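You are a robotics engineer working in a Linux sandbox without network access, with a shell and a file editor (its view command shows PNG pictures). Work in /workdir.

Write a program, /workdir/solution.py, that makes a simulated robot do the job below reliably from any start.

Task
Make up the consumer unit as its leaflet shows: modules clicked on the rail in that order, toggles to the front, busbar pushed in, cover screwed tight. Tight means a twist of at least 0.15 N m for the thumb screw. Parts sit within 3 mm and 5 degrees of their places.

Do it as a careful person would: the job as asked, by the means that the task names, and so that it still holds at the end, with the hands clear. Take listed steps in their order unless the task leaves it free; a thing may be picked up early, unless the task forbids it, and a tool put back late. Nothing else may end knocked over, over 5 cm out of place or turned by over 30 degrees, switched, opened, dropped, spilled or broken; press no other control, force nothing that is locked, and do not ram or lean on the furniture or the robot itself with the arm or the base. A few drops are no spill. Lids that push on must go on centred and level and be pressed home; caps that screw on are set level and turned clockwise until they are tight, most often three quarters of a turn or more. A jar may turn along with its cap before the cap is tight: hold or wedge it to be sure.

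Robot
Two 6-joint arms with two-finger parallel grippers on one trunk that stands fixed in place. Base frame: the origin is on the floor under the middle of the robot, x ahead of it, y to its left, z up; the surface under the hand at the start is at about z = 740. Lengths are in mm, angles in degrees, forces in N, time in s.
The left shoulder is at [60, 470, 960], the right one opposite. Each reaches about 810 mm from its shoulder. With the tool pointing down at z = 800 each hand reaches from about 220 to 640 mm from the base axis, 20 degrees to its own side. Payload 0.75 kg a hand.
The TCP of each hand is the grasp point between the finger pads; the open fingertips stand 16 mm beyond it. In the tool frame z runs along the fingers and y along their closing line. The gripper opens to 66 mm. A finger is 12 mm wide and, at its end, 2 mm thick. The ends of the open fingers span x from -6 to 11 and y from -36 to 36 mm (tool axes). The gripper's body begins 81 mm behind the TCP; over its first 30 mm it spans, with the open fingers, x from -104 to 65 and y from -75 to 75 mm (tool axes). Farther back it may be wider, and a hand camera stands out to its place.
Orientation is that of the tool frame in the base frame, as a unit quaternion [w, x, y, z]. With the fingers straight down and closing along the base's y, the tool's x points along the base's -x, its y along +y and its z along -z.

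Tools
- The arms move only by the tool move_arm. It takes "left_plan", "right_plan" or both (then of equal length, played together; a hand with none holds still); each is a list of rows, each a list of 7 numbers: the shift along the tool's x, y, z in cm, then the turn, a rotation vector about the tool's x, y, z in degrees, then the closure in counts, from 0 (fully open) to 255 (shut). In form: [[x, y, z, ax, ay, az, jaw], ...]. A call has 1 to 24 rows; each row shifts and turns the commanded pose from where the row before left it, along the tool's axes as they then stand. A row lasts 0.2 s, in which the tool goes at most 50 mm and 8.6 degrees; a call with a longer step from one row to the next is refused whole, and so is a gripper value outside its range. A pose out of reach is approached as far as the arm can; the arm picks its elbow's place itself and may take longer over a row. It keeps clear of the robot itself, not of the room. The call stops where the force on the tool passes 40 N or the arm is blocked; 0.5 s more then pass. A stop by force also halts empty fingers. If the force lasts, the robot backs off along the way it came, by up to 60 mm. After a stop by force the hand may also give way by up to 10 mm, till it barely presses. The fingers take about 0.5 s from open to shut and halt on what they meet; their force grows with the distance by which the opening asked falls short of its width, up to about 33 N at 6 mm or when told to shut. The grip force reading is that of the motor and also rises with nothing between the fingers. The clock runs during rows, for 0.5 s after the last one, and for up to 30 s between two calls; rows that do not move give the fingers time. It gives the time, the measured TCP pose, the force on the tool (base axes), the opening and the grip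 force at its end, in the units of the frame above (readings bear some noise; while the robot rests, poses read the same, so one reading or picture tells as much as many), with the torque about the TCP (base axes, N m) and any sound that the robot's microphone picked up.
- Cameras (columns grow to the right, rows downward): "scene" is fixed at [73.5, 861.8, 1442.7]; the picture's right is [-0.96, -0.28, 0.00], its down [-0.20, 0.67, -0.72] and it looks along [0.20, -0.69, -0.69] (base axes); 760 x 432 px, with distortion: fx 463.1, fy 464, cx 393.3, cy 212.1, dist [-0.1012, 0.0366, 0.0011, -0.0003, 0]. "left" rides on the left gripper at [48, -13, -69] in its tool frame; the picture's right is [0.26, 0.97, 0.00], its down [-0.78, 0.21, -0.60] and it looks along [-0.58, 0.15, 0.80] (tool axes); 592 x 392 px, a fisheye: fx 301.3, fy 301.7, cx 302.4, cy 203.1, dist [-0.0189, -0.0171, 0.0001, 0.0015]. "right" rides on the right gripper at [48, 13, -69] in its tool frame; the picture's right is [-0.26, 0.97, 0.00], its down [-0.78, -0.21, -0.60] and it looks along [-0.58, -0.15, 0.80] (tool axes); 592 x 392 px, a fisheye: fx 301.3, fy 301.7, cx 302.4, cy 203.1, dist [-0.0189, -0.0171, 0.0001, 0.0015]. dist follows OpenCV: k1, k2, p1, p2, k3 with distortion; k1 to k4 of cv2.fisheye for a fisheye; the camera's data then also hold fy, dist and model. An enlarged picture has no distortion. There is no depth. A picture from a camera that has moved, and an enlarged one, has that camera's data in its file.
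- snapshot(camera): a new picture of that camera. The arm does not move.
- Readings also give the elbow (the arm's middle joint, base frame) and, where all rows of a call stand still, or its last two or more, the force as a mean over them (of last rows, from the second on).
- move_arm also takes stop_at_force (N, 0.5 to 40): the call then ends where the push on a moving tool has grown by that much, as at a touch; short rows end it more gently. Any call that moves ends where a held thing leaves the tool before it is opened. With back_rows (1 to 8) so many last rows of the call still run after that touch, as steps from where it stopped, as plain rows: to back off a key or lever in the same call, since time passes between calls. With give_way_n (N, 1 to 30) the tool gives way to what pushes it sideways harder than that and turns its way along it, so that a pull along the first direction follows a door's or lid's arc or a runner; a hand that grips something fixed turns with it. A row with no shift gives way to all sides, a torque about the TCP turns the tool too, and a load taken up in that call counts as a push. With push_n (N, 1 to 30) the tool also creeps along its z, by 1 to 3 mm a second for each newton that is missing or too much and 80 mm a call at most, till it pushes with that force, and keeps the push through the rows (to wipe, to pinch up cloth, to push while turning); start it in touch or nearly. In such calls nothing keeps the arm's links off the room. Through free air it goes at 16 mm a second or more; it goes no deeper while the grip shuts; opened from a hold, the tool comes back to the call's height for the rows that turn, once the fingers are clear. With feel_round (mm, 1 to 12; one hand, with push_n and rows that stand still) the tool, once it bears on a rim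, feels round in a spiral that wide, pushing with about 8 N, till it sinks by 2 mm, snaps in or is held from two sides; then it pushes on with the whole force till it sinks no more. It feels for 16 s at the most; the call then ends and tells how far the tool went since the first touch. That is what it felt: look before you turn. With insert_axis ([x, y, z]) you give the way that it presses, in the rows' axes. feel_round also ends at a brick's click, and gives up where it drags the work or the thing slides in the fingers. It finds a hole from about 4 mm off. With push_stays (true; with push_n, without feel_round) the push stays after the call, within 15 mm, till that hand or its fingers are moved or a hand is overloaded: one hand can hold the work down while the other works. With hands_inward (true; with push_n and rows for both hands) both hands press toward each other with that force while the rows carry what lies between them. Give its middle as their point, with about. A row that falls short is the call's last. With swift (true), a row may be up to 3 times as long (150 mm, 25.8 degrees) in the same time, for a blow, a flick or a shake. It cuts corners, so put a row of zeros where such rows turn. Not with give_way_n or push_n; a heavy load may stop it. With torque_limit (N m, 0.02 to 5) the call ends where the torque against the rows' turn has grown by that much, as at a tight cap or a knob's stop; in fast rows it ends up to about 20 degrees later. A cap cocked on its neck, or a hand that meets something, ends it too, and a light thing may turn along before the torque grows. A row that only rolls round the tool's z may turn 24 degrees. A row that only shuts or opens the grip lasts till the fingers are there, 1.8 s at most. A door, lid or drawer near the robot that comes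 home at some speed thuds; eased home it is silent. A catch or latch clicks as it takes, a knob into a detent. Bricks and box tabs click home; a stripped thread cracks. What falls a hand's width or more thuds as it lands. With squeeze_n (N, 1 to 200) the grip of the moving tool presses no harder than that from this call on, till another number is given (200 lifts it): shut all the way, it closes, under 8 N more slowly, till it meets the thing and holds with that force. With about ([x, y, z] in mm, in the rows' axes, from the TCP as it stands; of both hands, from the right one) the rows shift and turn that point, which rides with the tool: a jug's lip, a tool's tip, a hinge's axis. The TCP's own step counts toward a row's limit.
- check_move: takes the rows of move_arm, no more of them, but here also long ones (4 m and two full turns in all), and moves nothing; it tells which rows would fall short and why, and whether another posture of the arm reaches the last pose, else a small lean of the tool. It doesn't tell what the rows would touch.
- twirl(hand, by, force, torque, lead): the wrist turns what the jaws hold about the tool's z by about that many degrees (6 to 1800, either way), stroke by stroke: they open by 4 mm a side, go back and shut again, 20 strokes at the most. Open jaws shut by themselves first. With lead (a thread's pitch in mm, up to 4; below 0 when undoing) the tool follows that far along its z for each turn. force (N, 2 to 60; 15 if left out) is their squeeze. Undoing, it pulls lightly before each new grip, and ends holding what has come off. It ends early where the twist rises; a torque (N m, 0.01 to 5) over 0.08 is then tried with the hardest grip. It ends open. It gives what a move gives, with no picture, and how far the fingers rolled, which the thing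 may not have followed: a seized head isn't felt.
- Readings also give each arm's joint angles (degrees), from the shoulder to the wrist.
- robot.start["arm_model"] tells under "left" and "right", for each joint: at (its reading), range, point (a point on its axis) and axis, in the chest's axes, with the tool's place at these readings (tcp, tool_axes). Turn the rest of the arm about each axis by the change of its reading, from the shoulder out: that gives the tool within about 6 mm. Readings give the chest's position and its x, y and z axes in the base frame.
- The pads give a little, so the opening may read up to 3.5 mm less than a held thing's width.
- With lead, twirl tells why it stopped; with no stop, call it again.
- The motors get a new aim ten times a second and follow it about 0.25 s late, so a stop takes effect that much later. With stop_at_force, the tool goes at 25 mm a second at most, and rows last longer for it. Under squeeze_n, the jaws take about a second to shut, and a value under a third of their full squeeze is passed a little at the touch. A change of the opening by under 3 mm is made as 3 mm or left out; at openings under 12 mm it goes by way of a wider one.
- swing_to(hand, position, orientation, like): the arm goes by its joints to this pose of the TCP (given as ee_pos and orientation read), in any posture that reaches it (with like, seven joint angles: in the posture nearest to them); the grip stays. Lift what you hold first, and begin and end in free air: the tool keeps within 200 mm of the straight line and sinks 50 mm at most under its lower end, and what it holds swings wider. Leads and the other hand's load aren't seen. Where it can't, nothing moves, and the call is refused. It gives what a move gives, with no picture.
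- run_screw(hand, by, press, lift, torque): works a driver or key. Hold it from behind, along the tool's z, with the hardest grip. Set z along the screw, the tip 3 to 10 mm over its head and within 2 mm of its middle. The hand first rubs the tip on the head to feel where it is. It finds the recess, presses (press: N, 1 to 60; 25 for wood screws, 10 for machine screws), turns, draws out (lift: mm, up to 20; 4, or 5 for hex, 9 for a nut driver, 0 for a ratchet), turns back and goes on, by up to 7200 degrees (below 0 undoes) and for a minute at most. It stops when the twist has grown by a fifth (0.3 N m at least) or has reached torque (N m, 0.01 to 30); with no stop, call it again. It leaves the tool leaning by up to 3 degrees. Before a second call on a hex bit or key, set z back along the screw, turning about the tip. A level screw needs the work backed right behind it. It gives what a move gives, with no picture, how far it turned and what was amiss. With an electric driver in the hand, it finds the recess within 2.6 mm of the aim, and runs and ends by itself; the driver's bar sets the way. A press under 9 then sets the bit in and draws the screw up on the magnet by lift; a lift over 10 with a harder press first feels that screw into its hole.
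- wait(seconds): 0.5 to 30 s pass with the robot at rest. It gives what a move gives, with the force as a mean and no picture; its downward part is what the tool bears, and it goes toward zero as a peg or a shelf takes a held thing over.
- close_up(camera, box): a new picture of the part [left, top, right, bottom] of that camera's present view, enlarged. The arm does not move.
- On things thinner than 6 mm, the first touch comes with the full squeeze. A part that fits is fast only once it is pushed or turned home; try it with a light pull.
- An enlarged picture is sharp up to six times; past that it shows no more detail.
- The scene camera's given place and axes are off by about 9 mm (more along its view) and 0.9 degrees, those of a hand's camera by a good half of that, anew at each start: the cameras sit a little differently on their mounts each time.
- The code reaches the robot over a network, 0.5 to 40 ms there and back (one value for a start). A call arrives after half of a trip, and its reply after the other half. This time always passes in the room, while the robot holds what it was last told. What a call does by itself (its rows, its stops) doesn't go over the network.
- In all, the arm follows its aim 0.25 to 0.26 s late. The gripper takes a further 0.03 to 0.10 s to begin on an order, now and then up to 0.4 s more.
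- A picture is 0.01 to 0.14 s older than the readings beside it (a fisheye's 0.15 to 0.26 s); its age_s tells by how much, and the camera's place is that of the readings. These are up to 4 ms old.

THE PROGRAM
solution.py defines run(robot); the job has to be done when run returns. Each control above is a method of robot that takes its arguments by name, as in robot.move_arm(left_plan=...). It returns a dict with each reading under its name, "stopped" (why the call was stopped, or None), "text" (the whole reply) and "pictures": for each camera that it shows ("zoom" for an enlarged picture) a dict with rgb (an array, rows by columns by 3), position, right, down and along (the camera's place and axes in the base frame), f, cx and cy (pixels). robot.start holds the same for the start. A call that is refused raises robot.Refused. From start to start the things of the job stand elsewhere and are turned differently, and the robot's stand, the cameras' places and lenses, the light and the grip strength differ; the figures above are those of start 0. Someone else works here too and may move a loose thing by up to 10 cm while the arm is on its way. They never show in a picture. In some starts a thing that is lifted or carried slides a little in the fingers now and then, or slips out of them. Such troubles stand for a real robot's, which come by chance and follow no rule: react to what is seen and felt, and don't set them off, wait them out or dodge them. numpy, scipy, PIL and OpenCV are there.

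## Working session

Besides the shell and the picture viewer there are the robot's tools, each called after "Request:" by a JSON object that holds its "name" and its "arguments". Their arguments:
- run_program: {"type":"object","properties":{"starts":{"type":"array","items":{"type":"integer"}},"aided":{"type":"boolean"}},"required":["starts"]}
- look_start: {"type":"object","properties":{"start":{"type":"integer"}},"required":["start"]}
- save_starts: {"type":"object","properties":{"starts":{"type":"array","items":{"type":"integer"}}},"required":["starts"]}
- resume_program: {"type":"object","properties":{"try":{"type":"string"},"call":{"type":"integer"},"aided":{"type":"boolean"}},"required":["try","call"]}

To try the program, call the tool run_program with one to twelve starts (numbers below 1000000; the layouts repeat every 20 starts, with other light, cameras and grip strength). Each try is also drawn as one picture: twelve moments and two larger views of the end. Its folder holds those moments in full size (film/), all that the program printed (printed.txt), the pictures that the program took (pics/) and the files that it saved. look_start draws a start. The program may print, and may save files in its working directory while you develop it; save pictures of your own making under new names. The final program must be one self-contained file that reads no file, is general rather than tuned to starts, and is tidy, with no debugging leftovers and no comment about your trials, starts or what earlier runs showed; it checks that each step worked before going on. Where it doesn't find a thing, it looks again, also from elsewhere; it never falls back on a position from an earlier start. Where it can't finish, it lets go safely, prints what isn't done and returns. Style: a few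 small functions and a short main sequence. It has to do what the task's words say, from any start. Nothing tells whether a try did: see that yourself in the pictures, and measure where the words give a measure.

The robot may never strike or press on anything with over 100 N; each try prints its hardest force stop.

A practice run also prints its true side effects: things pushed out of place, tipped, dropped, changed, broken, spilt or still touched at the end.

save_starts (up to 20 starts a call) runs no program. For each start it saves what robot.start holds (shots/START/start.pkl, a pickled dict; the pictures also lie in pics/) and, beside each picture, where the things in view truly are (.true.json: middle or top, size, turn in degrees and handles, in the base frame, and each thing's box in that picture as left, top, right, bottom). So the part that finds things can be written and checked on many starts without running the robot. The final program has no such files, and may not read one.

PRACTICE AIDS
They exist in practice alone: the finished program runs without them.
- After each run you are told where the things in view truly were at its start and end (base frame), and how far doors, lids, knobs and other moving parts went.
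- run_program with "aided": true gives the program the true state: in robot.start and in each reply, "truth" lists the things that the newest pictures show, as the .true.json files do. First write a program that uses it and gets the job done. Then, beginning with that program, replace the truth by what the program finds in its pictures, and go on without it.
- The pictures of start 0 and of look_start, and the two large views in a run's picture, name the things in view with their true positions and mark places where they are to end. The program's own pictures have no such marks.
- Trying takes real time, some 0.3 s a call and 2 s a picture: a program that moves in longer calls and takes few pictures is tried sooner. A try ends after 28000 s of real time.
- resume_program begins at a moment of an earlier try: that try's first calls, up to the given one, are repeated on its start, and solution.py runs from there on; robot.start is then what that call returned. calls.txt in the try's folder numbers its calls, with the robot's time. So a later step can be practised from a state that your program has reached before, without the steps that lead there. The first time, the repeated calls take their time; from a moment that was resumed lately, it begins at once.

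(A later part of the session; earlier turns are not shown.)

```bash
cd /workdir/src; cat detect.py plan.py
```

```text
from calib import *


# ---------------------------------------------------------------- finding things

class EdgeMaps:
    """The edges of several views, laid on level planes over a patch of the bench and sorted by bearing."""
    BINS, RIM = 12, 90

    def __init__(self, views, low, high, cell):
        self.low, self.cell, self.planes = np.array(low, float), cell, {}
        self.size = np.int32((high - self.low) / cell) + 1
        self.views = [(view, *self.outline(view)) for view in views]

    @staticmethod
    def outline(view):
        """The view's mask of what the hand leaves free, and rays to its edges and a step along them."""
        def rays(uv):
            return np.c_[(uv - view.centre) / view.f, np.ones(len(uv))] @ view.pose[:3, :3].T

        h, w = view.img.shape[:2]
        grid = np.stack(np.meshgrid(np.arange(4, w, 8), np.arange(4, h, 8)), -1)
        free = view.shows(view.pose[:3, 3] + 200 * rays(grid.reshape(-1, 2))).reshape(grid.shape[:2])
        free = cv2.resize(cv2.erode(np.float32(free), np.ones((3, 3))), (w, h))
        slope = np.stack([cv2.Sobel(view.img, cv2.CV_32F, 1 - k, k) / 4 for k in (0, 1)], -1)
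        slope = np.take_along_axis(slope, norm(slope, axis=3).argmax(2)[..., None, None], 2)[:, :, 0]
        v, u = np.nonzero(cv2.Canny(np.int16(1000 * slope[..., 0]), np.int16(1000 * slope[..., 1]), 35, 50, L2gradient=True) * (free > 0.5))
        size, along = norm(slope[v, u], axis=1), unit_vector(slope[v, u])[:, ::-1] * [1, -1]
        order = np.argsort(size)
        return free, rays(np.c_[u, v])[order], rays(np.c_[u, v] + along)[order], (size ** 2 / (size ** 2 + 0.08 ** 2))[order]

    def plane(self, z):
        """By bearing and cell, from 0 to 4: how well the views agree on an edge at this height."""
        if z not in self.planes:
            w, h = self.size + 2 * self.RIM
            origin = self.low - self.RIM * self.cell
            total, cover = np.zeros((self.BINS, h, w), np.float32), np.zeros((h, w), np.float32)
            for view, free, at, ahead, strength in self.views:
                eye = view.pose[:3, 3]
                a, b = ((eye + r * ((z - eye[2]) / r[:, 2:].clip(None, -0.2)) - [*origin, 0]) / self.cell for r in (at, ahead))
                ok = ((a[:, :2] > 0) & (a[:, :2] < [w - 1, h - 1])).all(1) & (at[:, 2] < -0.2)
                bearing = np.arctan2(*(b - a)[ok, 1::-1].T) / np.pi * self.BINS
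                marks = np.zeros_like(total)
                for k in np.floor(bearing), np.ceil(bearing):
                    marks[np.int32(k) % self.BINS, np.int32(a[ok, 1] + 0.5), np.int32(a[ok, 0] + 0.5)] = strength[ok]
                total += [cv2.dilate(m, np.ones((3, 3))) for m in marks]
                K = np.array([[view.f, 0, view.centre[0]], [0, view.f, view.centre[1]], [0, 0, 1]])
                H = K @ view.pose[:3, :3].T @ np.c_[np.eye(3, 2) * self.cell, [*origin, z] - eye]
                cover += cv2.warpPerspective(free, H, (int(w), int(h)), flags=cv2.WARP_INVERSE_MAP)
            total /= cover.clip(1)
            self.planes[z] = np.uint8((total - 0.6 * cv2.blur(total.mean(0), (5, 5))).clip(0, 0.8) * 5 + 0.5)
        return self.planes[z]

    def sweep(self, thing, level, tumbled=False):
        """The poses of the thing on a level, best first by the edges that they meet."""
        (w, h), shape = self.size, thing.shape
        best, which, poses = np.zeros((h, w), np.float32), np.zeros((h, w), int), []
        for rest in thing.tumbles() if tumbled else [*thing.rests, *thing.stands]:
            rest = shift(*-apply(rest, thing.middle)[:2], level) @ rest
            P, D = apply(rest, shape.P), shape.D @ rest[:3, :3].T
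            seen = np.flatnonzero(shape.seen_from(apply(inv(rest), [0, 0, level + 350])) & (np.abs(D[:, 2]) < 0.75))
            bearings = unit_vector(D[seen, :2])
            share = np.cumsum(1 / (np.abs(bearings @ bearings.T) > 0.9).sum(1) ** tumbled)
            seen = seen[np.searchsorted(share, np.linspace(0, share[-1], 60))]
            planes = [self.plane(z) for z in 2 * self.cell * np.round(P[seen, 2] / (2 * self.cell))]
            for yaw in np.linspace(0, 360, 2 * int(1.6 * norm(P[seen, :2], axis=1).max() / self.cell + 6), endpoint=False):
                cells = np.int32(apply(turn(z=yaw), P[seen])[:, :2] / self.cell + self.RIM + 0.5)
                bins = np.int32(np.round((np.degrees(np.arctan2(D[seen, 1], D[seen, 0])) + yaw) / 180 * self.BINS)) % self.BINS
                total = np.zeros((h, w), np.uint8)
                for plane, k, (i, j) in zip(planes, bins, cells):
                    total += plane[k, j:j + h, i:i + w]
                better = total > best
                best[better], which[better] = total[better], len(poses)
                poses.append(turn(z=yaw) @ rest)
        rank = best + cv2.GaussianBlur(best, (0, 0), 1) / 240
        j, i = np.nonzero(rank == cv2.dilate(rank, np.ones((7, 7))))
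        order = np.argsort(-rank[j, i])[:400]
        return [shift(*(self.low + self.cell * np.array([i, j]))) @ poses[which[j, i]] for j, i in zip(j[order], i[order])]


def lookalikes(thing, T):
    """A pose and those that may be taken for it: turned half round and, for the busbar, off by a tooth."""
    frames = [T @ shift(*thing.middle), shift(*apply(T, thing.middle))][:1 if T[2, 2] > 0.99 else 2]
    return [G @ echo for G in (T, *(F @ turn(z=180) @ inv(F) @ T for F in frames)) for echo in (np.eye(4), *thing.echoes)]


def spot(view, thing, near):
    """The best fit of a large thing within 250 mm of a point, in a view whose pose is only roughly known."""
    poses = EdgeMaps([view], near[:2] - 250, near[:2] + 250, 3.0).sweep(thing, near[2])[:3]
    return max((best_fit(view, thing.shape, T, (5, 5, 10, 3, 3, 2), tries=8) for pose in poses for T in lookalikes(thing, pose)),
               key=lambda r: r[1])


def confirm(views, thing, T, others):
    """Fits the thing near T in the views that show it. Gives its pose, its score and, best first, each view with its own fit."""
    hull = apply(T, thing.corners)
    views = sorted(views, key=lambda view: norm(view.pose[:2, 3] - T[:2, 3]) / 1000 - view.shows(hull).mean())[:3]
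    sights = [(view, thing.shape) for view in views if view.shows(hull).mean() > 0.45]
    if not sights:
        return T, 0.0, []
    for _ in range(3):
        before, frame = T, shift(*apply(T, thing.middle))
        T, score = fit(sights, T, leeway(T, (3, 3, 2, 5, 5, 5), frame), (8, 5, 3), others)
        if score < 0.5 or norm(gap(before, T)[3:]) < 3:
            break
    fits = [fit([sight], T, leeway(T, (2, 2, 1, 0.5, 0.5, 1), frame), (4, 3), others) for sight in sights]
    fits = sorted(zip(fits, sights), key=lambda r: -r[0][1])
    scores = [score for (_, score), _ in fits]
    return T, (scores[0] + sum(scores)) / (len(scores) + 1), [(view, G) for (G, _), (view, _) in fits]


HUES = {'red': (2, -1, -1), 'yellow': (3, 2, -5), 'green': (-1, 2, -1), 'blue': (-1, 0, 1)}
SHADES = {'screw': (box_corners((-4, -4, 20), (4, 4, 24)), -2.0, -0.4),
          'busbar': ([(x, 0, 10) for x in range(-56, 57, 16)], -0.9, -0.15),
          'blank': ([(0, y, 62) for y in (-15, -5, 5, 15)] + [(0, y, 42) for y in (-34, 34)], -0.35, 1.0)}


def in_shade(view, thing, T, others):
    """Whether a colourless thing at T shows as the grey that it should be, against the picture's white."""
    if thing.name not in SHADES:
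        return True
    points, darkest, brightest = SHADES[thing.name]
    P = apply(T, points)[view.shows(apply(T, points), others)]
    if 2 * len(P) < len(points):
        return False
    shade = np.median(view.sample(view.project(P)[None])[0], 0) - np.percentile(view.img[::8, ::8], 99, (0, 1))
    return darkest < shade.mean() < brightest and np.ptp(shade) < 0.27


def name_of(view, thing, T, others):
    """What a thing of this shape at T is, if the view tells: modules go by their toggles' colours."""
    if thing.name not in (*HUES, 'black', 'blank'):
        return thing.name
    half, _, top = thing.corners[-1]
    xs = (half - 5) * unit_vector(apply(inv(T), view.pose[:3, 3]))[0] + np.array([-1.5, 0, 1.5])
    toggle = apply(T, list(product(xs, [-12.4, -11.4, -10.4, *[11.4, 12.4, 13.4] * (thing.name == 'blank')], [top - 4])))
    body = apply(T, list(product(xs, np.linspace(10, 21, 6), [NOSE_TOP - 2])))
    if not view.shows(np.r_[toggle, body], others).all():
        return None
    toggle, body = (view.sample(view.project(P)[None])[0] for P in (toggle, body))
    tint = toggle.mean(0) - np.percentile(body, 85, axis=0)
    name_of.tint = tint  # dev
    hues = unit_vector(np.array(list(HUES.values()))) @ tint
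    if hues.max() > 0.13 - 0.1 * min(tint.mean(), 0):
        return list(HUES)[hues.argmax()]
    return 'black' if tint.mean() < -0.4 else 'blank'


def voted_name(seen, thing, others):
    """The name that most of the views give, or else the first of them."""
    names = [name_of(view, thing, T, others) for view, T in seen if in_shade(view, thing, T, others)]
    return max(filter(None, names), key=names.count, default=None)


def hole_votes(views, blank, near, others):
    """How many more views tell that the blank has its terminal's hole at its front than at its back."""
    votes = 0
    for view in views:
        T, score = fit([(view, blank.shape)], near, leeway(near, (3, 3, 1, 0.5, 0.5, 1)), (8, 5, 3), others)
        slant = unit_vector(apply(inv(T), view.pose[:3, 3]))[1]
        P = apply(T, list(product((-7, -2, 2, 7), [np.sign(slant) * 41], (21, 23, 25))))
        if score > 0.8 and abs(slant) > 0.27 and view.shows(P, others).all():
            contrast = view.sample(view.project(P)[None]).reshape(4, -1).mean(1) @ [0.5, -0.5, -0.5, 0.5]
            votes += np.sign(slant) * (int(contrast < 0.01) - int(contrast > 0.07))
    return votes


def overlaps(thing, T, others):
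    """Whether the thing at T would stand in the room of one of the others."""
    core = apply(T, thing.middle + np.r_[0.6 * (thing.corners - thing.middle), [[0, 0, 0]]])
    return any(((P > other.corners[0] - 1) & (P < other.corners[-1] + 1)).all(1).any()
               for other in others for P in [apply(inv(other.pose), core)])


def rested(thing, T, board):
    """The pose with the thing set level if it nearly is, and set on the board or the table if it nearly is."""
    def ground(P):
        return board.pose[2, 3] - BOARD_HEIGHT * (np.abs(apply(inv(board.pose), P)) > board.corners[-1] + 3)[..., :2].any(-1)

    middle, P = shift(*apply(T, thing.middle)), apply(T, thing.shape.P)
    height = (P[:, 2] - ground(P)).min()
    for rest in *thing.rests, *thing.stands:
        up = (T @ inv(rest))[:3, 2]
        if up[2] > np.cos(np.radians(20 if thing.name == 'screw' else 5)):
            T = middle @ swing(up, [0, 0, 1]) @ inv(middle) @ T
            height = (T @ inv(rest))[2, 3] - ground(middle[:3, 3])
    return shift(z=-height * (height < 8)) @ T
from detect import *


# ---------------------------------------------------------------- planning grasps and regrasps

CARRY, HOVER, REGRASP = 102, 90, 10         # heights over the board for loads and fingertips; the cost of a regrasp


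class Relief:
    """The heights of all that stands on the bench, widened by a margin."""
    CELL, ORIGIN = 2.0, np.array([0, -800])

    def __init__(self, board, things):
        self.level = board.pose[2, 3]
        xy = np.stack(np.meshgrid(np.arange(450), np.arange(900)), -1) * self.CELL + self.ORIGIN
        behind = (xy - board.pose[:2, 3]) @ board.pose[:2, 1] - 185
        self.heights = np.float32(self.level - BOARD_HEIGHT + 1.4 * behind.clip(0))      # the table and the leaflet
        self.heights[xy[..., 0] < STAND_X] = self.level + 90                            # the robot's stand
        for thing in board, *things:
            for low, high in *thing.shape.boxes, thing.corners[[0, -1]] * [1, 1, 0.05]:
                P, mask = apply(thing.pose, box_corners(low, high)), np.zeros(self.heights.shape, np.uint8)
                cv2.fillConvexPoly(mask, cv2.convexHull(np.int32(np.round((P[:, :2] - self.ORIGIN) / self.CELL))), 1)
                np.maximum(self.heights, P[:, 2].max(), out=self.heights, where=mask > 0)
        self.maps = np.array([cv2.dilate(self.heights, np.ones((n, n))) for n in (3, 9)])

    def under(self, P, wide=False):
        ij = np.int32((P[..., :2] - self.ORIGIN) / self.CELL + 0.5).clip(0, np.array(self.heights.shape[::-1]) - 1)
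        return self.maps[np.int8(wide), ij[..., 1], ij[..., 0]]


def backed_off(T, floor):
    """Tool poses drawn back along the fingers till their tips are above the floor."""
    T, fall = T.copy(), np.maximum(-T[..., 2, 2], 0.6)
    T[..., :3, 3] -= T[..., :3, 2] * np.maximum((floor - T[..., 2, 3]) / fall + 16.4, 30)[..., None]
    return T


def grasp_costs(arm, thing, G, opening, poses, relief, fingers=True):
    """How awkward the grasp G is with the thing at each of the poses; infinite where it can't be made.
    Without fingers, only the rest of the hand has to keep clear."""
    T, cost = poses @ G, np.full(len(poses), np.inf)
    which = np.flatnonzero(T[:, 2, 2] < -0.35)
    lifted = T[which]
    lifted[:, 2, 3] += relief.level + CARRY - apply(poses[which], thing.corners)[..., 2].min(1)
    q = np.array([arm.postures(P) for P in (T[which], lifted, backed_off(T[which], relief.level + HOVER))])
    q, which = q[:, np.isfinite(q).all((0, 2))], which[np.isfinite(q).all((0, 2))]
    points = hand_points(opening)[fingers | (hand_points(opening)[:, 2] < -30)]
    P, need = apply(T[which], points), np.interp(points[:, 2], [-81, 0], [10, 1.5])
    strain = np.maximum.reduce([36 - q[..., 2], 25 - q[..., 4], np.abs(q[..., 3]) - 70, np.abs(q[..., 5]) - 155, 0 * q[..., 0]])
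    awkward = np.polyval([1 / 15, 1 / 5, 0], strain.max(0).clip(0, 16)) + np.abs(q[0, :, 3::2]).sum(1) / 500
    awkward += 1.5 * (P[..., 2] - relief.under(P, wide=True) < need).any(1) + 40 * (T[which, 2, 2] + 0.56).clip(0)
    cost[which] = np.where((P[..., 2] - relief.under(P, points[:, 2] < -60) < need).any(1), np.inf, awkward)
    return cost


def free_places(thing, board, relief):
    """Poses in which the thing can be put down on the board or just beside it, and how cramped each is."""
    grid = np.array([board.pose @ shift(x, y) for x in range(-400, 521, 20) for y in range(-133, 140, 10)])
    grid[:, 2, 3] = relief.under(grid[:, :3, 3])
    grid = grid[grid[:, 2, 3] < relief.level + 1]
    places, costs = [], []
    for rest, cost in [*zip(thing.rests, (0, 2, 2)), *((stand, 60) for stand in thing.stands)]:
        low, high = apply(rest, thing.corners).min(0), apply(rest, thing.corners).max(0)
        middle, half = (low + high) / 2 * [1, 1, 0], (high - low) / 2 + 3
        foot = np.array(list(product(*(np.linspace(-h, h, int(h / 6) + 2) for h in half[:2]), [0])))
        for yaw in range(0, 360, 30):
            P = apply(grid @ turn(z=yaw), foot)
            flat = (np.abs(relief.under(P) - P[..., 2]) < 1).all(1)
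            P = P[flat]
            places.append(grid[flat] @ turn(z=yaw) @ shift(*-middle) @ rest)
            costs.append(1.5 * (relief.under(P, wide=True) > P[..., 2] + 1).any(1) + 2 * (P[:, 0, 2] < relief.level - 1) + cost)
    return np.concatenate(places), np.concatenate(costs)


def plan_grasp(arms, thing, goal, board, relief):
    """The best next grasp toward having the thing in the first arm's hand, fit to go to the goal; with no
    goal, toward having it elsewhere. Gives the arm, the grasp and, unless that is the last one, places to
    put it down with their costs. Gives None where there is no way."""
    ways = list(product(arms, thing.grasps))

    def costs(poses):
        return np.array([grasp_costs(arm, thing, g.pose, g.opening, poses, relief) + g.cost for arm, g in ways])

    def last_cost(arm, g):
        if arm is not arms[0] or not g.final:
            return np.inf
        return 0 if goal is None else grasp_costs(arm, thing, g.pose, g.opening, goal @ thing.twins, relief, False).min()

    now, last = costs(thing.pose @ thing.twins), np.array([last_cost(*way) for way in ways])
    worn = np.array([4 * thing.uses[arm.hand, g.pose.tobytes()] for arm, g in ways])
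    here, onward = now.min(1) + worn, np.full(len(ways), np.inf)
    direct = onward if goal is None else last
    if REGRASP < (here + direct).min() and here.min() < np.inf:
        places, cramp = free_places(thing, board, relief)
        there = costs(places) + (worn * np.isinf(last))[:, None]
        for _ in range(3):
            worth = (there + np.minimum(last, onward)[:, None]).min(0) + cramp + REGRASP
            onward = (there + worth).min(1, initial=np.inf)
    total = here + np.minimum(direct, onward)
    best = total.argmin()
    if np.isinf(total[best]):
        return None
    thing.pose = thing.pose @ thing.twins[now[best].argmin()]
    return *ways[best], None if direct[best] <= onward[best] else (places, worth)
```

```bash
cd /workdir/src; cat bench.py
```

```text
from plan import *
import dbg  # dev


# ---------------------------------------------------------------- what is known of the bench

class Bench:
    """The two arms, and the things with the places where they were last seen."""
    PARKED = {'left': down((280, 520, 1050), 0), 'right': down((280, -380, 1050), 0)}
    SIGHTS = [(-300, 10), (-170, 50), (-20, 130), (120, 120), (200, 0), (270, 110), (340, -20), (420, 80)]     # from the unit

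    def __init__(self, robot, loose):
        self.arms = self.left, self.right = Arm(robot, 'left'), Arm(robot, 'right')
        self.board, self.unit, self.loose = Thing('board', board_shape()), Thing('unit', unit_shape()), loose
        self.level, self.working, self.calibrated, self.rng = TABLE + BOARD_HEIGHT, None, [], np.random.default_rng(0)
        self.last_grasp = False         # whether the left hand's load is gripped fit to go to its place
        self.shunned = []               # points where putting something down has failed
        self.rail = -0.8                # how far behind their seats the modules seem to be as they click
        self.screws = {}                # those that are in their posts, by their x

    def things(self, but=None):
        for arm in self.arms:
            if arm.load:
                arm.load.pose = arm.pose @ arm.grasp
        return [t for t in (self.unit, *self.loose, *self.screws.values()) if t is not but and (t is self.unit or not t.lost)]

    def missing(self):
        return [t for t in (self.unit, *self.loose) if t.lost]

    def blockers(self, but):
        return [(t.shape, t.pose) for t in self.things(but)]

    def relief(self, but):
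        return Relief(self.board, self.things(but))

    def pick(self, name):
        """The loose thing of that name; of two alike, the one on the unit, or else the upright one or the one farther back."""
        def rank(thing):
            x, y, _ = apply(inv(self.unit.pose) @ thing.pose, thing.middle)
            return abs(x) < 125 and abs(y) < 95, thing.pose[2, 2] > 0.9, y

        alike = [t for t in self.loose if t.name == name and not t.lost]
        if not alike:
            raise Trouble(f'no {name} part was found')
        return max(alike, key=rank)

    def fitted(self, thing, place):
        """From now on the thing is part of the unit."""
        self.loose.remove(thing)
        self.unit.shape.join(thing.shape, place[:3, 3])

    def use(self, arm):
        """Gets the other arm out of this one's way, and calibrates this one the first time."""
        other = self.right if arm is self.left else self.left
        if self.working is not arm:
            other.travel(self.PARKED[other.hand], 880)
        self.working = arm
        if arm not in self.calibrated:
            self.calibrate(arm)
            self.calibrated.append(arm)

    def find_unit(self, arm):
        """Looks along the bench till the unit shows."""
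        for y in 240, 120, 380, 0, 500, 240, -100:
            target = np.array([370, y, self.level])
            for view in overview(arm, target, self.rng):
                T, score = spot(view, self.unit, target)
                dbg.log('spot', y, '%.2f' % score, dbg.pv(T), dbg.keep('first', arm, view))  # dev
                if score > 0.8:
                    return levelled(T, self.level)
        raise Trouble('the unit was not found')

    def calibrate(self, arm):
        """Finds the camera's mount and the joints' offsets by looking at the fingers and the unit."""
        unit, known = self.unit, bool(self.calibrated)
        for _ in range(3):
            if measure_fingers(arm) > 0.8:
                break
            arm.go(shift(z=15) @ arm.pose @ turn(z=40))
        for _ in range(3):
            unit.pose, seen, worst = unit.pose if known else self.find_unit(arm), [], np.inf
            for pose in varied_outlooks(arm, unit.pose[:3, 3], self.rng):
                arm.go(pose)
                view = arm.look(apply(unit.pose, unit.corners), 25 if len(seen) < 2 else 12)
                T, score = best_fit(view, unit.shape, unit.pose, (12, 12, 8, 2, 2, 3), tries=20)
                T, score = (T, score) if score > 0.82 else spot(view, unit, unit.pose[:3, 3])
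                dbg.log('cal', arm.hand, arm.q.round(), 'score %.2f' % score, gap(unit.pose, T), dbg.keep('cal', arm, view))  # dev
                if score > 0.78:
                    seen.append((arm.q - arm.PLAY * arm.side, inv(arm.pose) @ T))
                    unit.pose, worst = solve_offsets(arm, seen, unit.pose, known)
            dbg.log('offsets', arm.offset, 'flange', gap(np.eye(4), arm.flange), 'worst %.1f' % worst, 'unit', dbg.pv(unit.pose))  # dev
            if len(seen) >= 4 and worst < 5:
                self.level = unit.pose[2, 3]
                return
            known = False
        raise Trouble(f'the {arm.hand} arm could not be calibrated')

    def survey(self):
        """Finds all things afresh; while any is missing, looks again from elsewhere."""
        self.use(self.working or self.left)
        views = {arm: [] for arm in self.arms}
        for thing in self.unit, *self.loose:
            thing.lost = True
        for again in range(3):
            for arm in sorted(self.arms, key=lambda arm: arm is not self.working):
                targets = apply(self.unit.pose, np.c_[self.SIGHTS + again * self.rng.uniform(-40, 40, (8, 2)), np.zeros(8)])
                for target in targets[(targets[:, 1] > 40) == (arm is self.left)][::1 if arm is self.left else -1]:
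                    self.use(arm)
                    arm.grip(66, at_once=False)
                    views[arm] += overview(arm, target, self.rng)
                    dbg.keep('s', arm, views[arm][-1])  # dev
            self.search([group for group in views.values() if group], again == 2)
            if not self.missing():
                return

    def search(self, groups, everywhere):
        """Places the missing things where the views show them at rest: in all views together, then in each arm's own. What is
        still missing is sought as it may lie after a fall, round where it was or everywhere. Doubtful fits come last."""
        area, views, fits = apply(self.unit.pose, box_corners((-540, -200, 0), (540, 230, 0)))[:, :2], sum(groups, []), []
        if self.board.pose is None:
            self.find_board(views, area)
        for group in [views] + groups * (len(groups) > 1):
            if self.missing():
                self.match(self.missing(), EdgeMaps(group, area.min(0), area.max(0), 2.0), False, fits, views)
        for thing in [t for t in self.missing() if t is not self.unit]:
            near = area if everywhere or thing.pose is None else apply(thing.pose, thing.middle)[:2] + [[-110], [110]]
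            self.match([thing], EdgeMaps(views, near.min(0), near.max(0), 2.0), True, fits, views)
        self.accept(fits, 0, views)

    def match(self, things, maps, tumbled, fits, views):
        """Adds fits of the things at their former poses and at the maps' best ones, first a few; accepts the good ones."""
        hunches, group = {}, [view for view, *_ in maps.views]
        covered = tumbled and all(t.name == 'screw' for t in self.loose)
        levels = [self.level, self.level + WALL_TOP + COVER_TOP][:1 + covered]
        for depth, least in (3, 0.8), (15, 0.72):
            for shape, thing in {thing.shape: thing for thing in things if thing.lost}.items():
                alike = [t for t in things if t.lost and t.shape is shape]
                if shape not in hunches:
                    swept = [T for poses in zip(*(maps.sweep(thing, level, tumbled) for level in levels)) for T in poses
                             if tumbled or thing is self.unit or not overlaps(thing, T, [self.unit])]
                    hunches[shape] = iter([t.pose for t in alike if t.pose is not None] + swept)
                for pose in islice((T for T in hunches[shape] if not self.taken(thing, T)), depth + len(alike)):
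                    for T, score, seen in (confirm(group, thing, T, self.blockers(thing)) for T in lookalikes(thing, pose)):
                        if score > (0.8 if tumbled else 0.72):
                            fits.append((score - 0.08 * (T[2, 2] < 0.99), shape, T, seen))
                self.accept(fits, least, views)

    def accept(self, fits, least, views):
        """Places missing things by the fits that score over the least, best first; of two alike, the one that was nearer."""
        for score, shape, T, seen in sorted((fit for fit in fits if fit[0] > least), key=lambda fit: -fit[0]):
            for thing in sorted(self.missing(), key=lambda t: t.pose is not None and norm(gap(t.pose, T)[:3])):
                if thing.shape is shape and not self.taken(thing, T) and voted_name(seen, thing, self.blockers(thing)) == thing.name:
                    self.place(thing, T, views)
                    dbg.log('found', thing.name, least, '%.2f' % score, dbg.pv(thing.pose))  # dev
                    break

    def taken(self, thing, T):
        return overlaps(thing, T, [t for t in self.things(thing) if t is not self.unit])

    def place(self, thing, T, views):
        """Notes where a thing was found. The blank's two ends differ only by a hole; unless that shows, it faces as before."""
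        if thing.name == 'blank':
            former = self.board.pose if thing.pose is None else thing.pose
            if hole_votes(views, thing, T, self.blockers(thing)) + 0.5 * T[:3, 1] @ former[:3, 1] < 0:
                T = T @ turn(z=180)
        in_unit = thing is not self.unit and overlaps(thing, T, [self.unit])
        thing.pose, thing.lost = T if in_unit else rested(thing, T, self.board), False

    def find_board(self, views, area):
        poses = EdgeMaps(views, area.min(0), area.max(0), 5.0).sweep(self.board, self.level)[:3]
        poses = [T for pose in poses for T in lookalikes(self.board, pose) if T[:3, 0] @ self.unit.pose[:3, 0] > 0.7]
        sights = [(view, self.board.shape) for view in views]
        fits = [fit(sights, T, leeway(T, (8, 8, 0.01, 0.01, 0.01, 1)), (12, 8, 5), self.blockers(None))
                for T in (*poses, self.unit.pose @ shift(y=30))]
        dbg.log('board', [(round(s, 2), dbg.pv(inv(self.unit.pose) @ T)[[0, 1, 5]]) for T, s in fits])  # dev
        self.board.pose = max(fits, key=lambda r: r[1])[0]

    def refind(self, view, thing, spread):
        """Corrects a thing's pose by a picture."""
        others, spreads = self.blockers(thing), [spread, np.multiply(spread, (4, 4, 1, 1, 1, 3)), (7, 7, 3, 8, 8, 4)]
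        T, spreads = (levelled(thing.pose, self.level), spreads[:2]) if thing is self.unit else (thing.pose, spreads)
        T, score = track(view, thing, T, spreads, None, others)
        dbg.log('  refind', thing.name, '%.2f' % score, gap(thing.pose, T), dbg.show(view, [(thing.shape, T)], thing.name, others))  # dev
        if score < 0.55 or norm(gap(thing.pose, T)[:3]) > 14 and name_of(view, thing, T, others) not in (thing.name, None):
            thing.lost = True
            raise Trouble(f'the {thing.name} part is not where it was')
        thing.pose, thing.lost = T, False

    def check_load(self, arm, view, spread):
        """Finds how the load sits in the fingers."""
        thing, spreads = arm.load, [spread, np.multiply(spread, (3, 1, 3, 2, 6, 2))]
        T, score = track(view, thing, arm.pose @ arm.grasp, spreads, arm.pose @ shift(z=10), self.blockers(thing))
        dbg.log('  held', thing.name, '%.2f' % score, gap(arm.grasp, inv(arm.pose) @ T), 'w', arm.width, dbg.show(view, [(thing.shape, T)], 'held', self.blockers(thing)))  # dev
        if score < 0.45:
            raise Trouble(f'the {thing.name} part has slid in the fingers')
        arm.grasp = inv(arm.pose) @ T


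def track(view, thing, T, spreads, frame, others):
    """The best fit near T within the first of the spreads or, while that is poor, within the next.
    The farther off another fit lies, the better it has to be."""
    best = best_fit(view, thing.shape, T, spreads[0], frame, 12, others)
    for spread in spreads[1:]:
        if best[1] < 0.72:
            found = best_fit(view, thing.shape, T, spread, frame, 30, others)
            best = found if found[1] > best[1] + 0.04 + 0.004 * norm(gap(T, found[0])[:3]) else best
    echoes = [best_fit(view, thing.shape, best[0] @ echo, spreads[0], frame, 1, others) for echo in thing.echoes]
    return max([best, *((G, score - 0.03) for G, score in echoes)], key=lambda r: r[1])
```

```bash
cd /workdir/src; cat job.py
```

```text
from bench import *


# ---------------------------------------------------------------- handling

WIDE = [110, 0, 490, 330]       # the part of a hand camera's view that shows the load and what is under it


class Seat:
    """A place for an arm's load, fixed to the unit or the board. Offsets are in the base's axes."""

    def __init__(self, bench, arm, base, place):
        self.bench, self.arm, self.base, self.place = bench, arm, base, place

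    def tool(self, x=0.0, y=0.0, z=0.0):
        return self.base.pose @ shift(x, y, z) @ self.place @ inv(self.arm.grasp)

    def off(self):
        return gap(self.place, inv(self.base.pose) @ self.arm.pose @ self.arm.grasp)

    def look(self, spread=3):
        """Finds the load and the unit afresh."""
        arm, size = self.arm, self.arm.load.size
        view = arm.picture([0, 0, 592, 392] if size > 100 else WIDE)
        near = view if size > 30 else arm.look(apply(arm.pose @ arm.grasp, arm.load.corners))
        self.bench.check_load(arm, near, (1.5, 0.5, 1.5, 2 if size > 100 else 0.5, 1.5 if size > 30 else 3, 1))
        self.bench.refind(view, self.base, (spread, spread, 1.5, 0.3, 0.3, spread / 3))
        dbg.log(' off', self.off())  # dev

    def approach(self, *offsets):
        """Brings the load over the seat and nearer, offset by offset, with a look at each."""
        self.arm.travel(self.tool(*offsets[0]), self.bench.level + CARRY)
        self.look(6)
        for offset in offsets[1:]:
            self.arm.go(self.tool(*offset), step=np.clip(offset[2] / 2, 3, 20))
            self.look()

    def bear(self, force, *offsets):
        """Takes the load through the offsets as far as it goes, bearing down with about that force. Gives its height."""
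        self.arm.go(*[self.tool(*offset) for offset in offsets], step=2, force=[0, 0, -force])
        dbg.log(' bear', force, np.array(offsets[-1]), self.off(), self.arm.reading('wrist_force'), self.arm.sounds, self.arm.reply['t'])  # dev
        return self.off()[2]

    def press(self, force, x, y, slant=0.0):
        """Presses the load down where it is, toward an offset and with a slant toward the right."""
        self.arm.press(self.tool(x, y, self.off()[2]), self.base.pose[:3, :3] @ [slant, 0, -1] * force)
        dbg.log(' press', force, self.off(), self.arm.reading('wrist_force'), self.arm.sounds)  # dev

    def set_down(self):
        """Lets the load down from just over the seat till it bears."""
        for z in 0, -3, -6, -9:
            if self.bear(3, (0, 0, z)) > z:
                return


def take(bench, arm, thing, grasp):
    """Looks at the thing afresh, grips it, lifts it and sees how it sits in the fingers."""
    bench.use(arm)
    floor, arm.span, arm.opening = bench.level + HOVER, grasp.span, grasp.opening
    thing.uses[arm.hand, grasp.pose.tobytes()] += 1
    arm.grip(grasp.opening, at_once=False)
    hover = arm.raised(backed_off(thing.pose @ grasp.pose, floor), floor)
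    aside = arm.raised(hover @ shift(np.clip(apply(inv(grasp.pose), thing.corners)[:, 0].max() - 35, 0, 45)), floor)
    arm.travel(hover if np.isnan(arm.postures(aside)).any() else aside, floor + 10)
    tilt = 0.4 if np.abs(thing.pose[2, :3]).max() > 0.998 else 3
    bench.refind(arm.look(apply(thing.pose, thing.corners), 25), thing, (6, 6, 1 + tilt, tilt, tilt, 3 if thing.size > 30 else 6))
    T = thing.pose @ grasp.pose
    arm.go(arm.withdrawn(drawn_up(T, 30), floor), drawn_up(T, 22), step=20)
    arm.go(drawn_up(T, 5), step=8)
    arm.settle(T, 1.3, 4)
    dbg.log('  settled', gap(T, arm.pose))  # dev
    arm.grip(0)
    if not -3.5 < arm.width - grasp.span < 2.5:
        raise Trouble(f'the fingers missed the {thing.name} part')
    miss = gap(np.eye(4), inv(T) @ arm.pose) * [1, 0, 1, 0, 1, 0]       # the pads centre and align what they grip
    arm.load, arm.grasp = thing, inv(grasp.pose @ nudge(np.eye(4), miss))
    arm.go(arm.raised(T, bench.level + CARRY), step=20)
    bench.check_load(arm, arm.look(apply(arm.pose @ arm.grasp, thing.corners)), (3, 0.7, 3, 4 if thing.size > 100 else 0.7, 3, 1))
    dbg.log('  grip vs plan', gap(grasp.pose, inv(arm.grasp)))  # dev


def let_go(bench, arm, opening=None):
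    """Lets up, opens the fingers and draws them up."""
    arm.let_up()
    if arm.load:
        arm.load.pose, arm.load = arm.pose @ arm.grasp, None
    arm.grip(max(opening or arm.opening, arm.width + 6 * (arm.jaw == 255)))
    arm.go(arm.withdrawn(drawn_up(arm.pose, 30), bench.level + HOVER), step=20)


def put_down(bench, arm, places=None, costs=None):
    """Sets the load down at the best of the places that its present grasp allows."""
    thing, relief = arm.load, bench.relief(arm.load)
    places, costs = free_places(thing, bench.board, relief) if places is None else (places, costs)
    costs = costs + grasp_costs(arm, thing, inv(arm.grasp), arm.opening, shift(z=3) @ places, relief)
    costs = costs + sum(6 * (norm(places[:, :3, 3] - point, axis=1) < 80) for point in bench.shunned)
    if np.isinf(costs.min(initial=np.inf)):
        raise Trouble(f'there is no room to put the {thing.name} part down')
    seat = Seat(bench, arm, bench.board, inv(bench.board.pose) @ places[costs.argmin()])
    dbg.log(' put down', dbg.pv(seat.place), costs.min())  # dev
    bench.shunned.append(places[costs.argmin(), :3, 3])
    arm.travel(seat.tool(z=16), bench.level + CARRY)
    arm.go(seat.tool(z=8), step=4)
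    seat.set_down()
    let_go(bench, arm)
    bench.shunned.pop()
    thing.pose = rested(thing, thing.pose, bench.board)


def make_room(bench, thing, goal):
    """Moves away a loose neighbour that keeps the hands from a thing."""
    def helps(gone):
        return plan_grasp(bench.arms, thing, goal, bench.board, Relief(bench.board, [t for t in bench.things(thing) if t not in gone]))

    middle = apply(thing.pose, thing.middle)
    apart = {other: norm(apply(other.pose, other.shape.P) - middle, axis=1).min() for other in bench.things(thing)[1:]}
    near = [other for other in apart if apart[other] < 170]
    for other in sorted(near if helps(near) else [], key=lambda other: (not helps([other]), apart[other])):
        plan = plan_grasp(bench.arms, other, None, bench.board, bench.relief(other))
        if plan:
            arm, grasp, (places, costs) = plan
            dbg.log('ROOM', other.name, arm.hand, dbg.pv(other.pose), 'tool z', (other.pose @ grasp.pose)[:3, 2], grasp[1:])  # dev
            take(bench, arm, other, grasp)
            return put_down(bench, arm, places, costs + (230 - norm(places[:, :3, 3] - middle, axis=1)).clip(0) / 5)
    raise Trouble(f'no way to grip the {thing.name} part was found')


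def fetch(bench, name, place):
    """Gets a thing into the left hand, gripped so that it can go to a place in the unit; gives that seat."""
    left, thing = bench.left, bench.left.load or bench.pick(name)
    for _ in range(8):
        goal, relief = bench.unit.pose @ place, bench.relief(thing)
        if left.load:
            costs = grasp_costs(left, thing, inv(left.grasp), left.opening, goal @ thing.twins, relief, False)
            return Seat(bench, left, bench.unit, place @ thing.twins[costs.argmin()])
        plan, bench.last_grasp = plan_grasp(bench.arms, thing, goal, bench.board, relief), False
        if not plan:
            make_room(bench, thing, goal)
            continue
        arm, grasp, onward = plan
        dbg.log('TAKE', thing.name, arm.hand, dbg.pv(thing.pose), 'tool z', (thing.pose @ grasp.pose)[:3, 2], grasp[1:], 't', bench.working.reply['t'])  # dev
        take(bench, arm, thing, grasp)
        if onward:
            put_down(bench, arm, *onward)
        bench.last_grasp = not onward
    raise Trouble(f'the {name} part could not be brought into the left hand')


# ---------------------------------------------------------------- the steps

MODULES = [('red', -81), ('black', -45), ('blue', -18), ('yellow', 0), ('blue', 18),
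           ('green', 36), ('yellow', 54), ('green', 72), ('blank', 90)]
BUSBAR_X, BUSBAR_Y = 18, -33


def rub_in(seat, upper, lower):
    """Brings a module down a little behind its seat, clear of the ribs, at the upper and then at the lower sideways
    offset; works it to and fro till its feet drop over the rail, and presses it till it clicks."""
    arm, rail = seat.arm, seat.bench.rail
    arm.go(seat.tool(upper, 2.2, 25), step=3)
    arm.go(seat.tool(upper, 2.2, 12), step=4)
    seat.look()
    seat.bear(3, (lower, 2.2, 10), (lower, 2.2, 2))
    for lead in 2, 3.5, 5, 3:
        _, y, z = seat.off()[:3]
        if not arm.clicked and (3 if abs(y - rail) < 0.7 else 2) < z < 9:
            seat.bear(3, (lower, rail + lead * np.sign(rail - y), 2))
    for force in range(8, 25, 4):
        if not arm.clicked and seat.off()[2] < 9:
            seat.press(force, lower, rail, -0.15)


def click_on(bench, name, x):
    """Clicks a module on the rail, guided by its left neighbour or, for the first, by the rail's end stop."""
    seat = fetch(bench, name, shift(x, RAIL_Y, SEAT_Z))
    arm = seat.arm
    seat.approach((5, 0, 88), (4, 2, 28))
    arm.sounds = ''
    try:
        for aim in -1.5, -2.8, -0.5, -1.5:
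            rub_in(seat, *((0.5, aim + 1) if x == MODULES[0][1] else (aim, aim)))
            if arm.clicked:
                break
            arm.go(seat.tool(*seat.off()[:2], 28), step=6)
            seat.look()
    except Trouble:
        if not arm.clicked:
            raise
    if not arm.clicked:
        raise Trouble(f'the {name} module did not click')
    bench.rail = (bench.rail + np.clip(seat.off()[1], -2.5, 1)) / 2
    bench.fitted(arm.load, seat.place)
    let_go(bench, arm)


def lay_busbar(bench, aside):
    """Lays the busbar on the ribs, with its teeth before the modules' terminals."""
    seat = fetch(bench, 'busbar', shift(BUSBAR_X + aside, -52, RIB_TOP))
    seat.approach((0, 0, 72), (0, 0, 34), (0, 0, 13))
    for within in np.linspace(1.1, 1.9, 5):
        seat.arm.settle(seat.tool(z=6), 0.8, 5)
        seat.bear(2, (0, 0, 0))
        seat.look()
        if (np.abs(seat.off()) < [within, 4, 5, 5, 3, 2]).all():
            return let_go(bench, seat.arm, 21)
        seat.arm.go(seat.tool(z=14), step=6)
    raise Trouble('the busbar would not lie straight')


def push_busbar(bench):
    """Lays the busbar on the ribs and pushes it in with the fingertips, working it sideways where its teeth catch."""
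    arm, unit, bar, aside = bench.left, bench.unit, bench.pick('busbar'), 0.0
    home = shift(BUSBAR_X, BUSBAR_Y, RIB_TOP)

    def off():
        return gap(home, inv(unit.pose) @ bar.pose)

    def ready():
        return (np.abs(off() + [0, 12, 0, 0, 0, 0]) < [2.7 if off()[1] < -13 else 7, 16, 7, 10, 5, 5]).all()

    def tips(y, z=36, x=0.0):
        return unit.pose @ shift(BUSBAR_X + x, BUSBAR_Y + y - 7, z) @ down((0, 0, 0), -90, -15) @ shift(-7.35, 0, -16.4)

    def look():
        view = arm.picture(WIDE)
        bench.refind(view, unit, (3, 3, 1.5, 0.3, 0.3, 1))
        bench.refind(view, bar, (4, 4, 1, 1, 1, 2))
        dbg.log(' bar', off())  # dev

    def push(force, y, x=0.0):
        """Pushes the bar toward y; it is taken to be where the fingertips get to."""
        arm.go(tips(y, x=x), step=2, force=force * unit.pose[:3, 1])
        reached = gap(tips(0), arm.pose)[:3] @ unit.pose[:3, 1]
        bar.pose = unit.pose @ shift(off()[0], min(max(reached, off()[1]), 0)) @ home
        dbg.log(' push', force, y, x, 'reached %.1f' % reached, arm.reading('wrist_force'))  # dev

    for _ in range(4):
        if arm.load or not ready():
            lay_busbar(bench, aside)
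        bench.use(arm)
        arm.grip(44, at_once=False)
        arm.travel(tips(-28, 70), bench.level + HOVER)
        look()
        if ready():
            break
        aside = np.clip(aside - 0.6 * off()[0], -2, 2)
    for force, within in (8, 1.8), (14, 2.2), (20, 2.6):
        if not ready():
            break
        side = -np.sign(off()[0])
        arm.go(tips(off()[1] - 8, 42), step=8)
        arm.settle(tips(off()[1] - 5), 1.5, 4)
        push(2, -4)
        for wag in 9, -9:
            if off()[1] < -8:
                push(5, -6, wag * side)
        push(force, min(0, off()[1] + 6))
        arm.go(tips(off()[1] - 12, 38), tips(-28, 70), step=10)
        look()
        if (np.abs(off()) < [4, within, 3.5, 6, 4, 3]).all():
            return bench.fitted(bar, home)
    raise Trouble('the busbar did not go in')


def put_cover_on(bench):
    """Lowers the cover, held by one handle, over the modules' noses onto the unit's walls."""
    seat = fetch(bench, 'cover', shift(z=WALL_TOP))
    arm, thing = seat.arm, seat.arm.load
    seat.approach((0, 0, 85), (0, 0, 50), (0, 0, 32))
    for wag in 4, 6, 8, 4, 6, 8:
        arm.settle(seat.tool(z=24), 1.0, 4)
        seat.look()
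        arm.settle(seat.tool(z=22), 1.0, 4)
        seat.bear(0, (0, 0, 12))
        for x, y in (0, -wag), (0, wag), (-wag, 0), (wag, 0):
            if seat.off()[2] > 14:
                seat.bear(0, (x, y, 12), (0, 0, 12))
        seat.bear(0, (0, 0, 6))
        seat.look()
        if seat.off()[2] < 11:
            break
        arm.go(seat.tool(*seat.off()[:2], 32), step=6)
        seat.look()
    else:
        raise Trouble('the cover would not go down')
    arm.settle(seat.tool(z=4), 1.0, 3)
    seat.bear(2, (0, 0, -2))
    let_go(bench, arm, 18)
    thing.pose = bench.unit.pose @ seat.place
    bench.refind(arm.picture([0, 0, 592, 392]), thing, (3, 3, 3, 1, 1, 1))
    off = gap(seat.place, inv(bench.unit.pose) @ thing.pose)
    dbg.log(' cover', off)  # dev
    if (np.abs(off) > [6, 6, 9, 4, 4, 3]).any():
        raise Trouble('the cover does not sit right')
    bench.unit.shape, bench.unit.pose = bench.unit.shape.solids(), levelled(thing.pose, bench.level)
    bench.fitted(thing, seat.place)


def stand_screw(bench, place):
    """Stands a screw in a post. That it is in the post's hole shows by how far it sinks below the cover's top."""
    seat = fetch(bench, 'screw', place)
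    arm = seat.arm
    seat.approach((0, 0, 43), (0, 0, 21))
    for aims in np.array([[(0, 0), (0, 0)], [(0, -1), (0, 1)], [(1, 0), (-1, 0)]]) * 1.3:
        arm.go(seat.tool(0, 9, 11), step=4)
        top = seat.bear(2, (0, 9, 2))
        for aim in aims:
            arm.go(seat.tool(*seat.off()[:2], top + 5), step=4)
            arm.settle(seat.tool(*aim, top + 5), 0.8, 5)
            seat.bear(2, (*aim, top - 7))
            x, y = 2.5 * unit_vector(aim - seat.off()[:2])
            for rub in (x, y), (-y, x), (-x, -y), (y, -x):
                if seat.off()[2] > top - 5.2:
                    seat.bear(2, (*aim + rub, top - 7))
            dbg.log(' sunk %.1f' % (top - seat.off()[2]))  # dev
            if seat.off()[2] < top - 4.5:
                return let_go(bench, arm, 32)
        arm.go(seat.tool(*seat.off()[:2], 18), step=6)
        seat.look()
    raise Trouble('the screw did not go into its post')


def turn_screw(bench, knob, x, strokes):
    """Turns the screw in the post at x down, stroke by stroke, with a grip that slips before the thread
    would strip. Tells whether it is tight."""
    arm, unit = bench.left, bench.unit
    bearing = np.degrees(np.arctan2(*(knob.pose[:3, 3] - arm.chain.points[0])[1::-1]))

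    def tool(yaw, z=COVER_TOP + WALL_TOP + 6.5):
        return down([*knob.pose[:2, 3], unit.pose[2, 3] + z], bearing + yaw) @ shift(z=-16.4)

    def look():
        bench.refind(arm.picture(WIDE), unit, (3, 3, 1.5, 0.3, 0.3, 1))
        knob.pose = unit.pose @ shift(x, POST_Y, POST_TOP - 5)
        bench.refind(arm.look(apply(knob.pose, knob.corners)), knob, (1, 1, 3, 1, 1, 1))
        dbg.log(' knob', dbg.pv(inv(unit.pose) @ knob.pose))  # dev
        if not stands_in(bench, knob, x):
            raise Trouble('the screw does not stand in its post')
        return (inv(unit.pose) @ knob.pose)[2, 3]

    bench.use(arm)
    arm.opening = 34
    arm.grip(34, at_once=False)
    arm.travel(tool(0, 105), bench.level + HOVER + 10)
    look()
    arm.go(tool(0), step=8)
    for _ in range(strokes):
        arm.roll(arm.q[5] + arm.lead[5] - 105)
        arm.settle(tool(105), 1.8, 2)
        arm.let_up()
        arm.grip(0)
        if abs(arm.width - 22) > 3:
            raise Trouble('the fingers missed the screw')
        twist = arm.roll(205, torque_limit=0.2)
        dbg.log(' stroke %.3f' % twist, arm.q[5].round(), arm.width, arm.reply['stopped'], arm.sounds)  # dev
        if twist > 0.1 or arm.reply['stopped']:
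            twist = np.mean([arm.roll(8) for _ in range(5)][1:])
            dbg.log('  twist %.3f' % twist)  # dev
        arm.let_up()
        arm.grip(34)
        if twist > 0.19:
            break
    arm.go(tool(np.clip(arm.q[5], -105, 105), 105), step=15)
    return twist > 0.19 and look() < POST_TOP - 6


def stands_in(bench, knob, x):
    return knob.pose[2, 2] > 0.98 and norm(apply(inv(bench.unit.pose), knob.pose[:3, 3]) - [x, POST_Y, POST_TOP - 5]) < 7


def start_screw(bench, x):
    """Stands a screw in the post at x and turns it till its thread holds it."""
    knob = bench.left.load or bench.pick('screw')
    if bench.left.load or not stands_in(bench, knob, x):
        stand_screw(bench, shift(x, POST_Y, POST_TOP - 3))
    turn_screw(bench, knob, x, 2)
    bench.loose.remove(knob)
    bench.screws[x] = knob


def tighten_screw(bench, x):
    if not turn_screw(bench, bench.screws[x], x, 16):
        raise Trouble('the screw did not get tight')


# ---------------------------------------------------------------- the job

def recover(bench, afresh):
    """Draws the working hand back. A load is put down unless it can be kept for another try, and all
    things are found again where any is missing or a fresh start is called for."""
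    arm = bench.working or bench.left
    arm.let_up()
    if arm.load and arm.width < arm.span - 5:
        arm.load.pose, arm.load.lost, arm.load = arm.pose @ arm.grasp, True, None
    if not arm.load:
        let_go(bench, arm)
    else:
        arm.go(arm.raised(shift(z=10) @ arm.pose, bench.level + CARRY), step=10)
        if bench.last_grasp and not bench.unit.lost and (not afresh or arm.load.stands):
            return
        put_down(bench, arm)
    if afresh or bench.missing():
        bench.survey()


def attempt(bench, step, *arguments):
    """Does a step; after trouble, tidies up and tries it again."""
    for tries in range(7):
        try:
            if tries:
                recover(bench, afresh=tries % 2 == 0)
            return step(bench, *arguments)
        except (Trouble, bench.left.robot.Refused) as trouble:
            print(f'Trouble: {trouble}.')
            dbg.log('TROUBLE', trouble, bench.working.reply['t'])  # dev
    raise Trouble('there was too much trouble')


def clear_away(bench):
    """Puts down what is still held and takes both hands out of the way."""
    for arm, pose in (bench.right, bench.PARKED['right']), (bench.left, down((330, 60, 1060), 0)):
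        try:
            if arm.load:
                put_down(bench, arm)
            arm.travel(pose, 880)
        except (Trouble, arm.robot.Refused) as trouble:
            print(f'Trouble: {trouble}.')


def plan_of_work():
    return [('find the parts', Bench.survey),
            *[(f'click the {name} module on', click_on, name, x) for name, x in MODULES],
            ('push the busbar in', push_busbar), ('put the cover on', put_cover_on),
            ('start the right screw', start_screw, POST_X), ('start the left screw', start_screw, -POST_X),
            ('tighten the left screw', tighten_screw, -POST_X), ('tighten the right screw', tighten_screw, POST_X)]


def run(robot):
    bench = Bench(robot, [cover(), *(module(name) for name, _ in MODULES), busbar(), screw(), screw()])
    work = plan_of_work()
    try:
        while work:
            attempt(bench, *work[0][1:])
            work.pop(0)
    except Trouble:
        print('Not done:', '; '.join(what for what, *_ in work) + '.')
    clear_away(bench)
```

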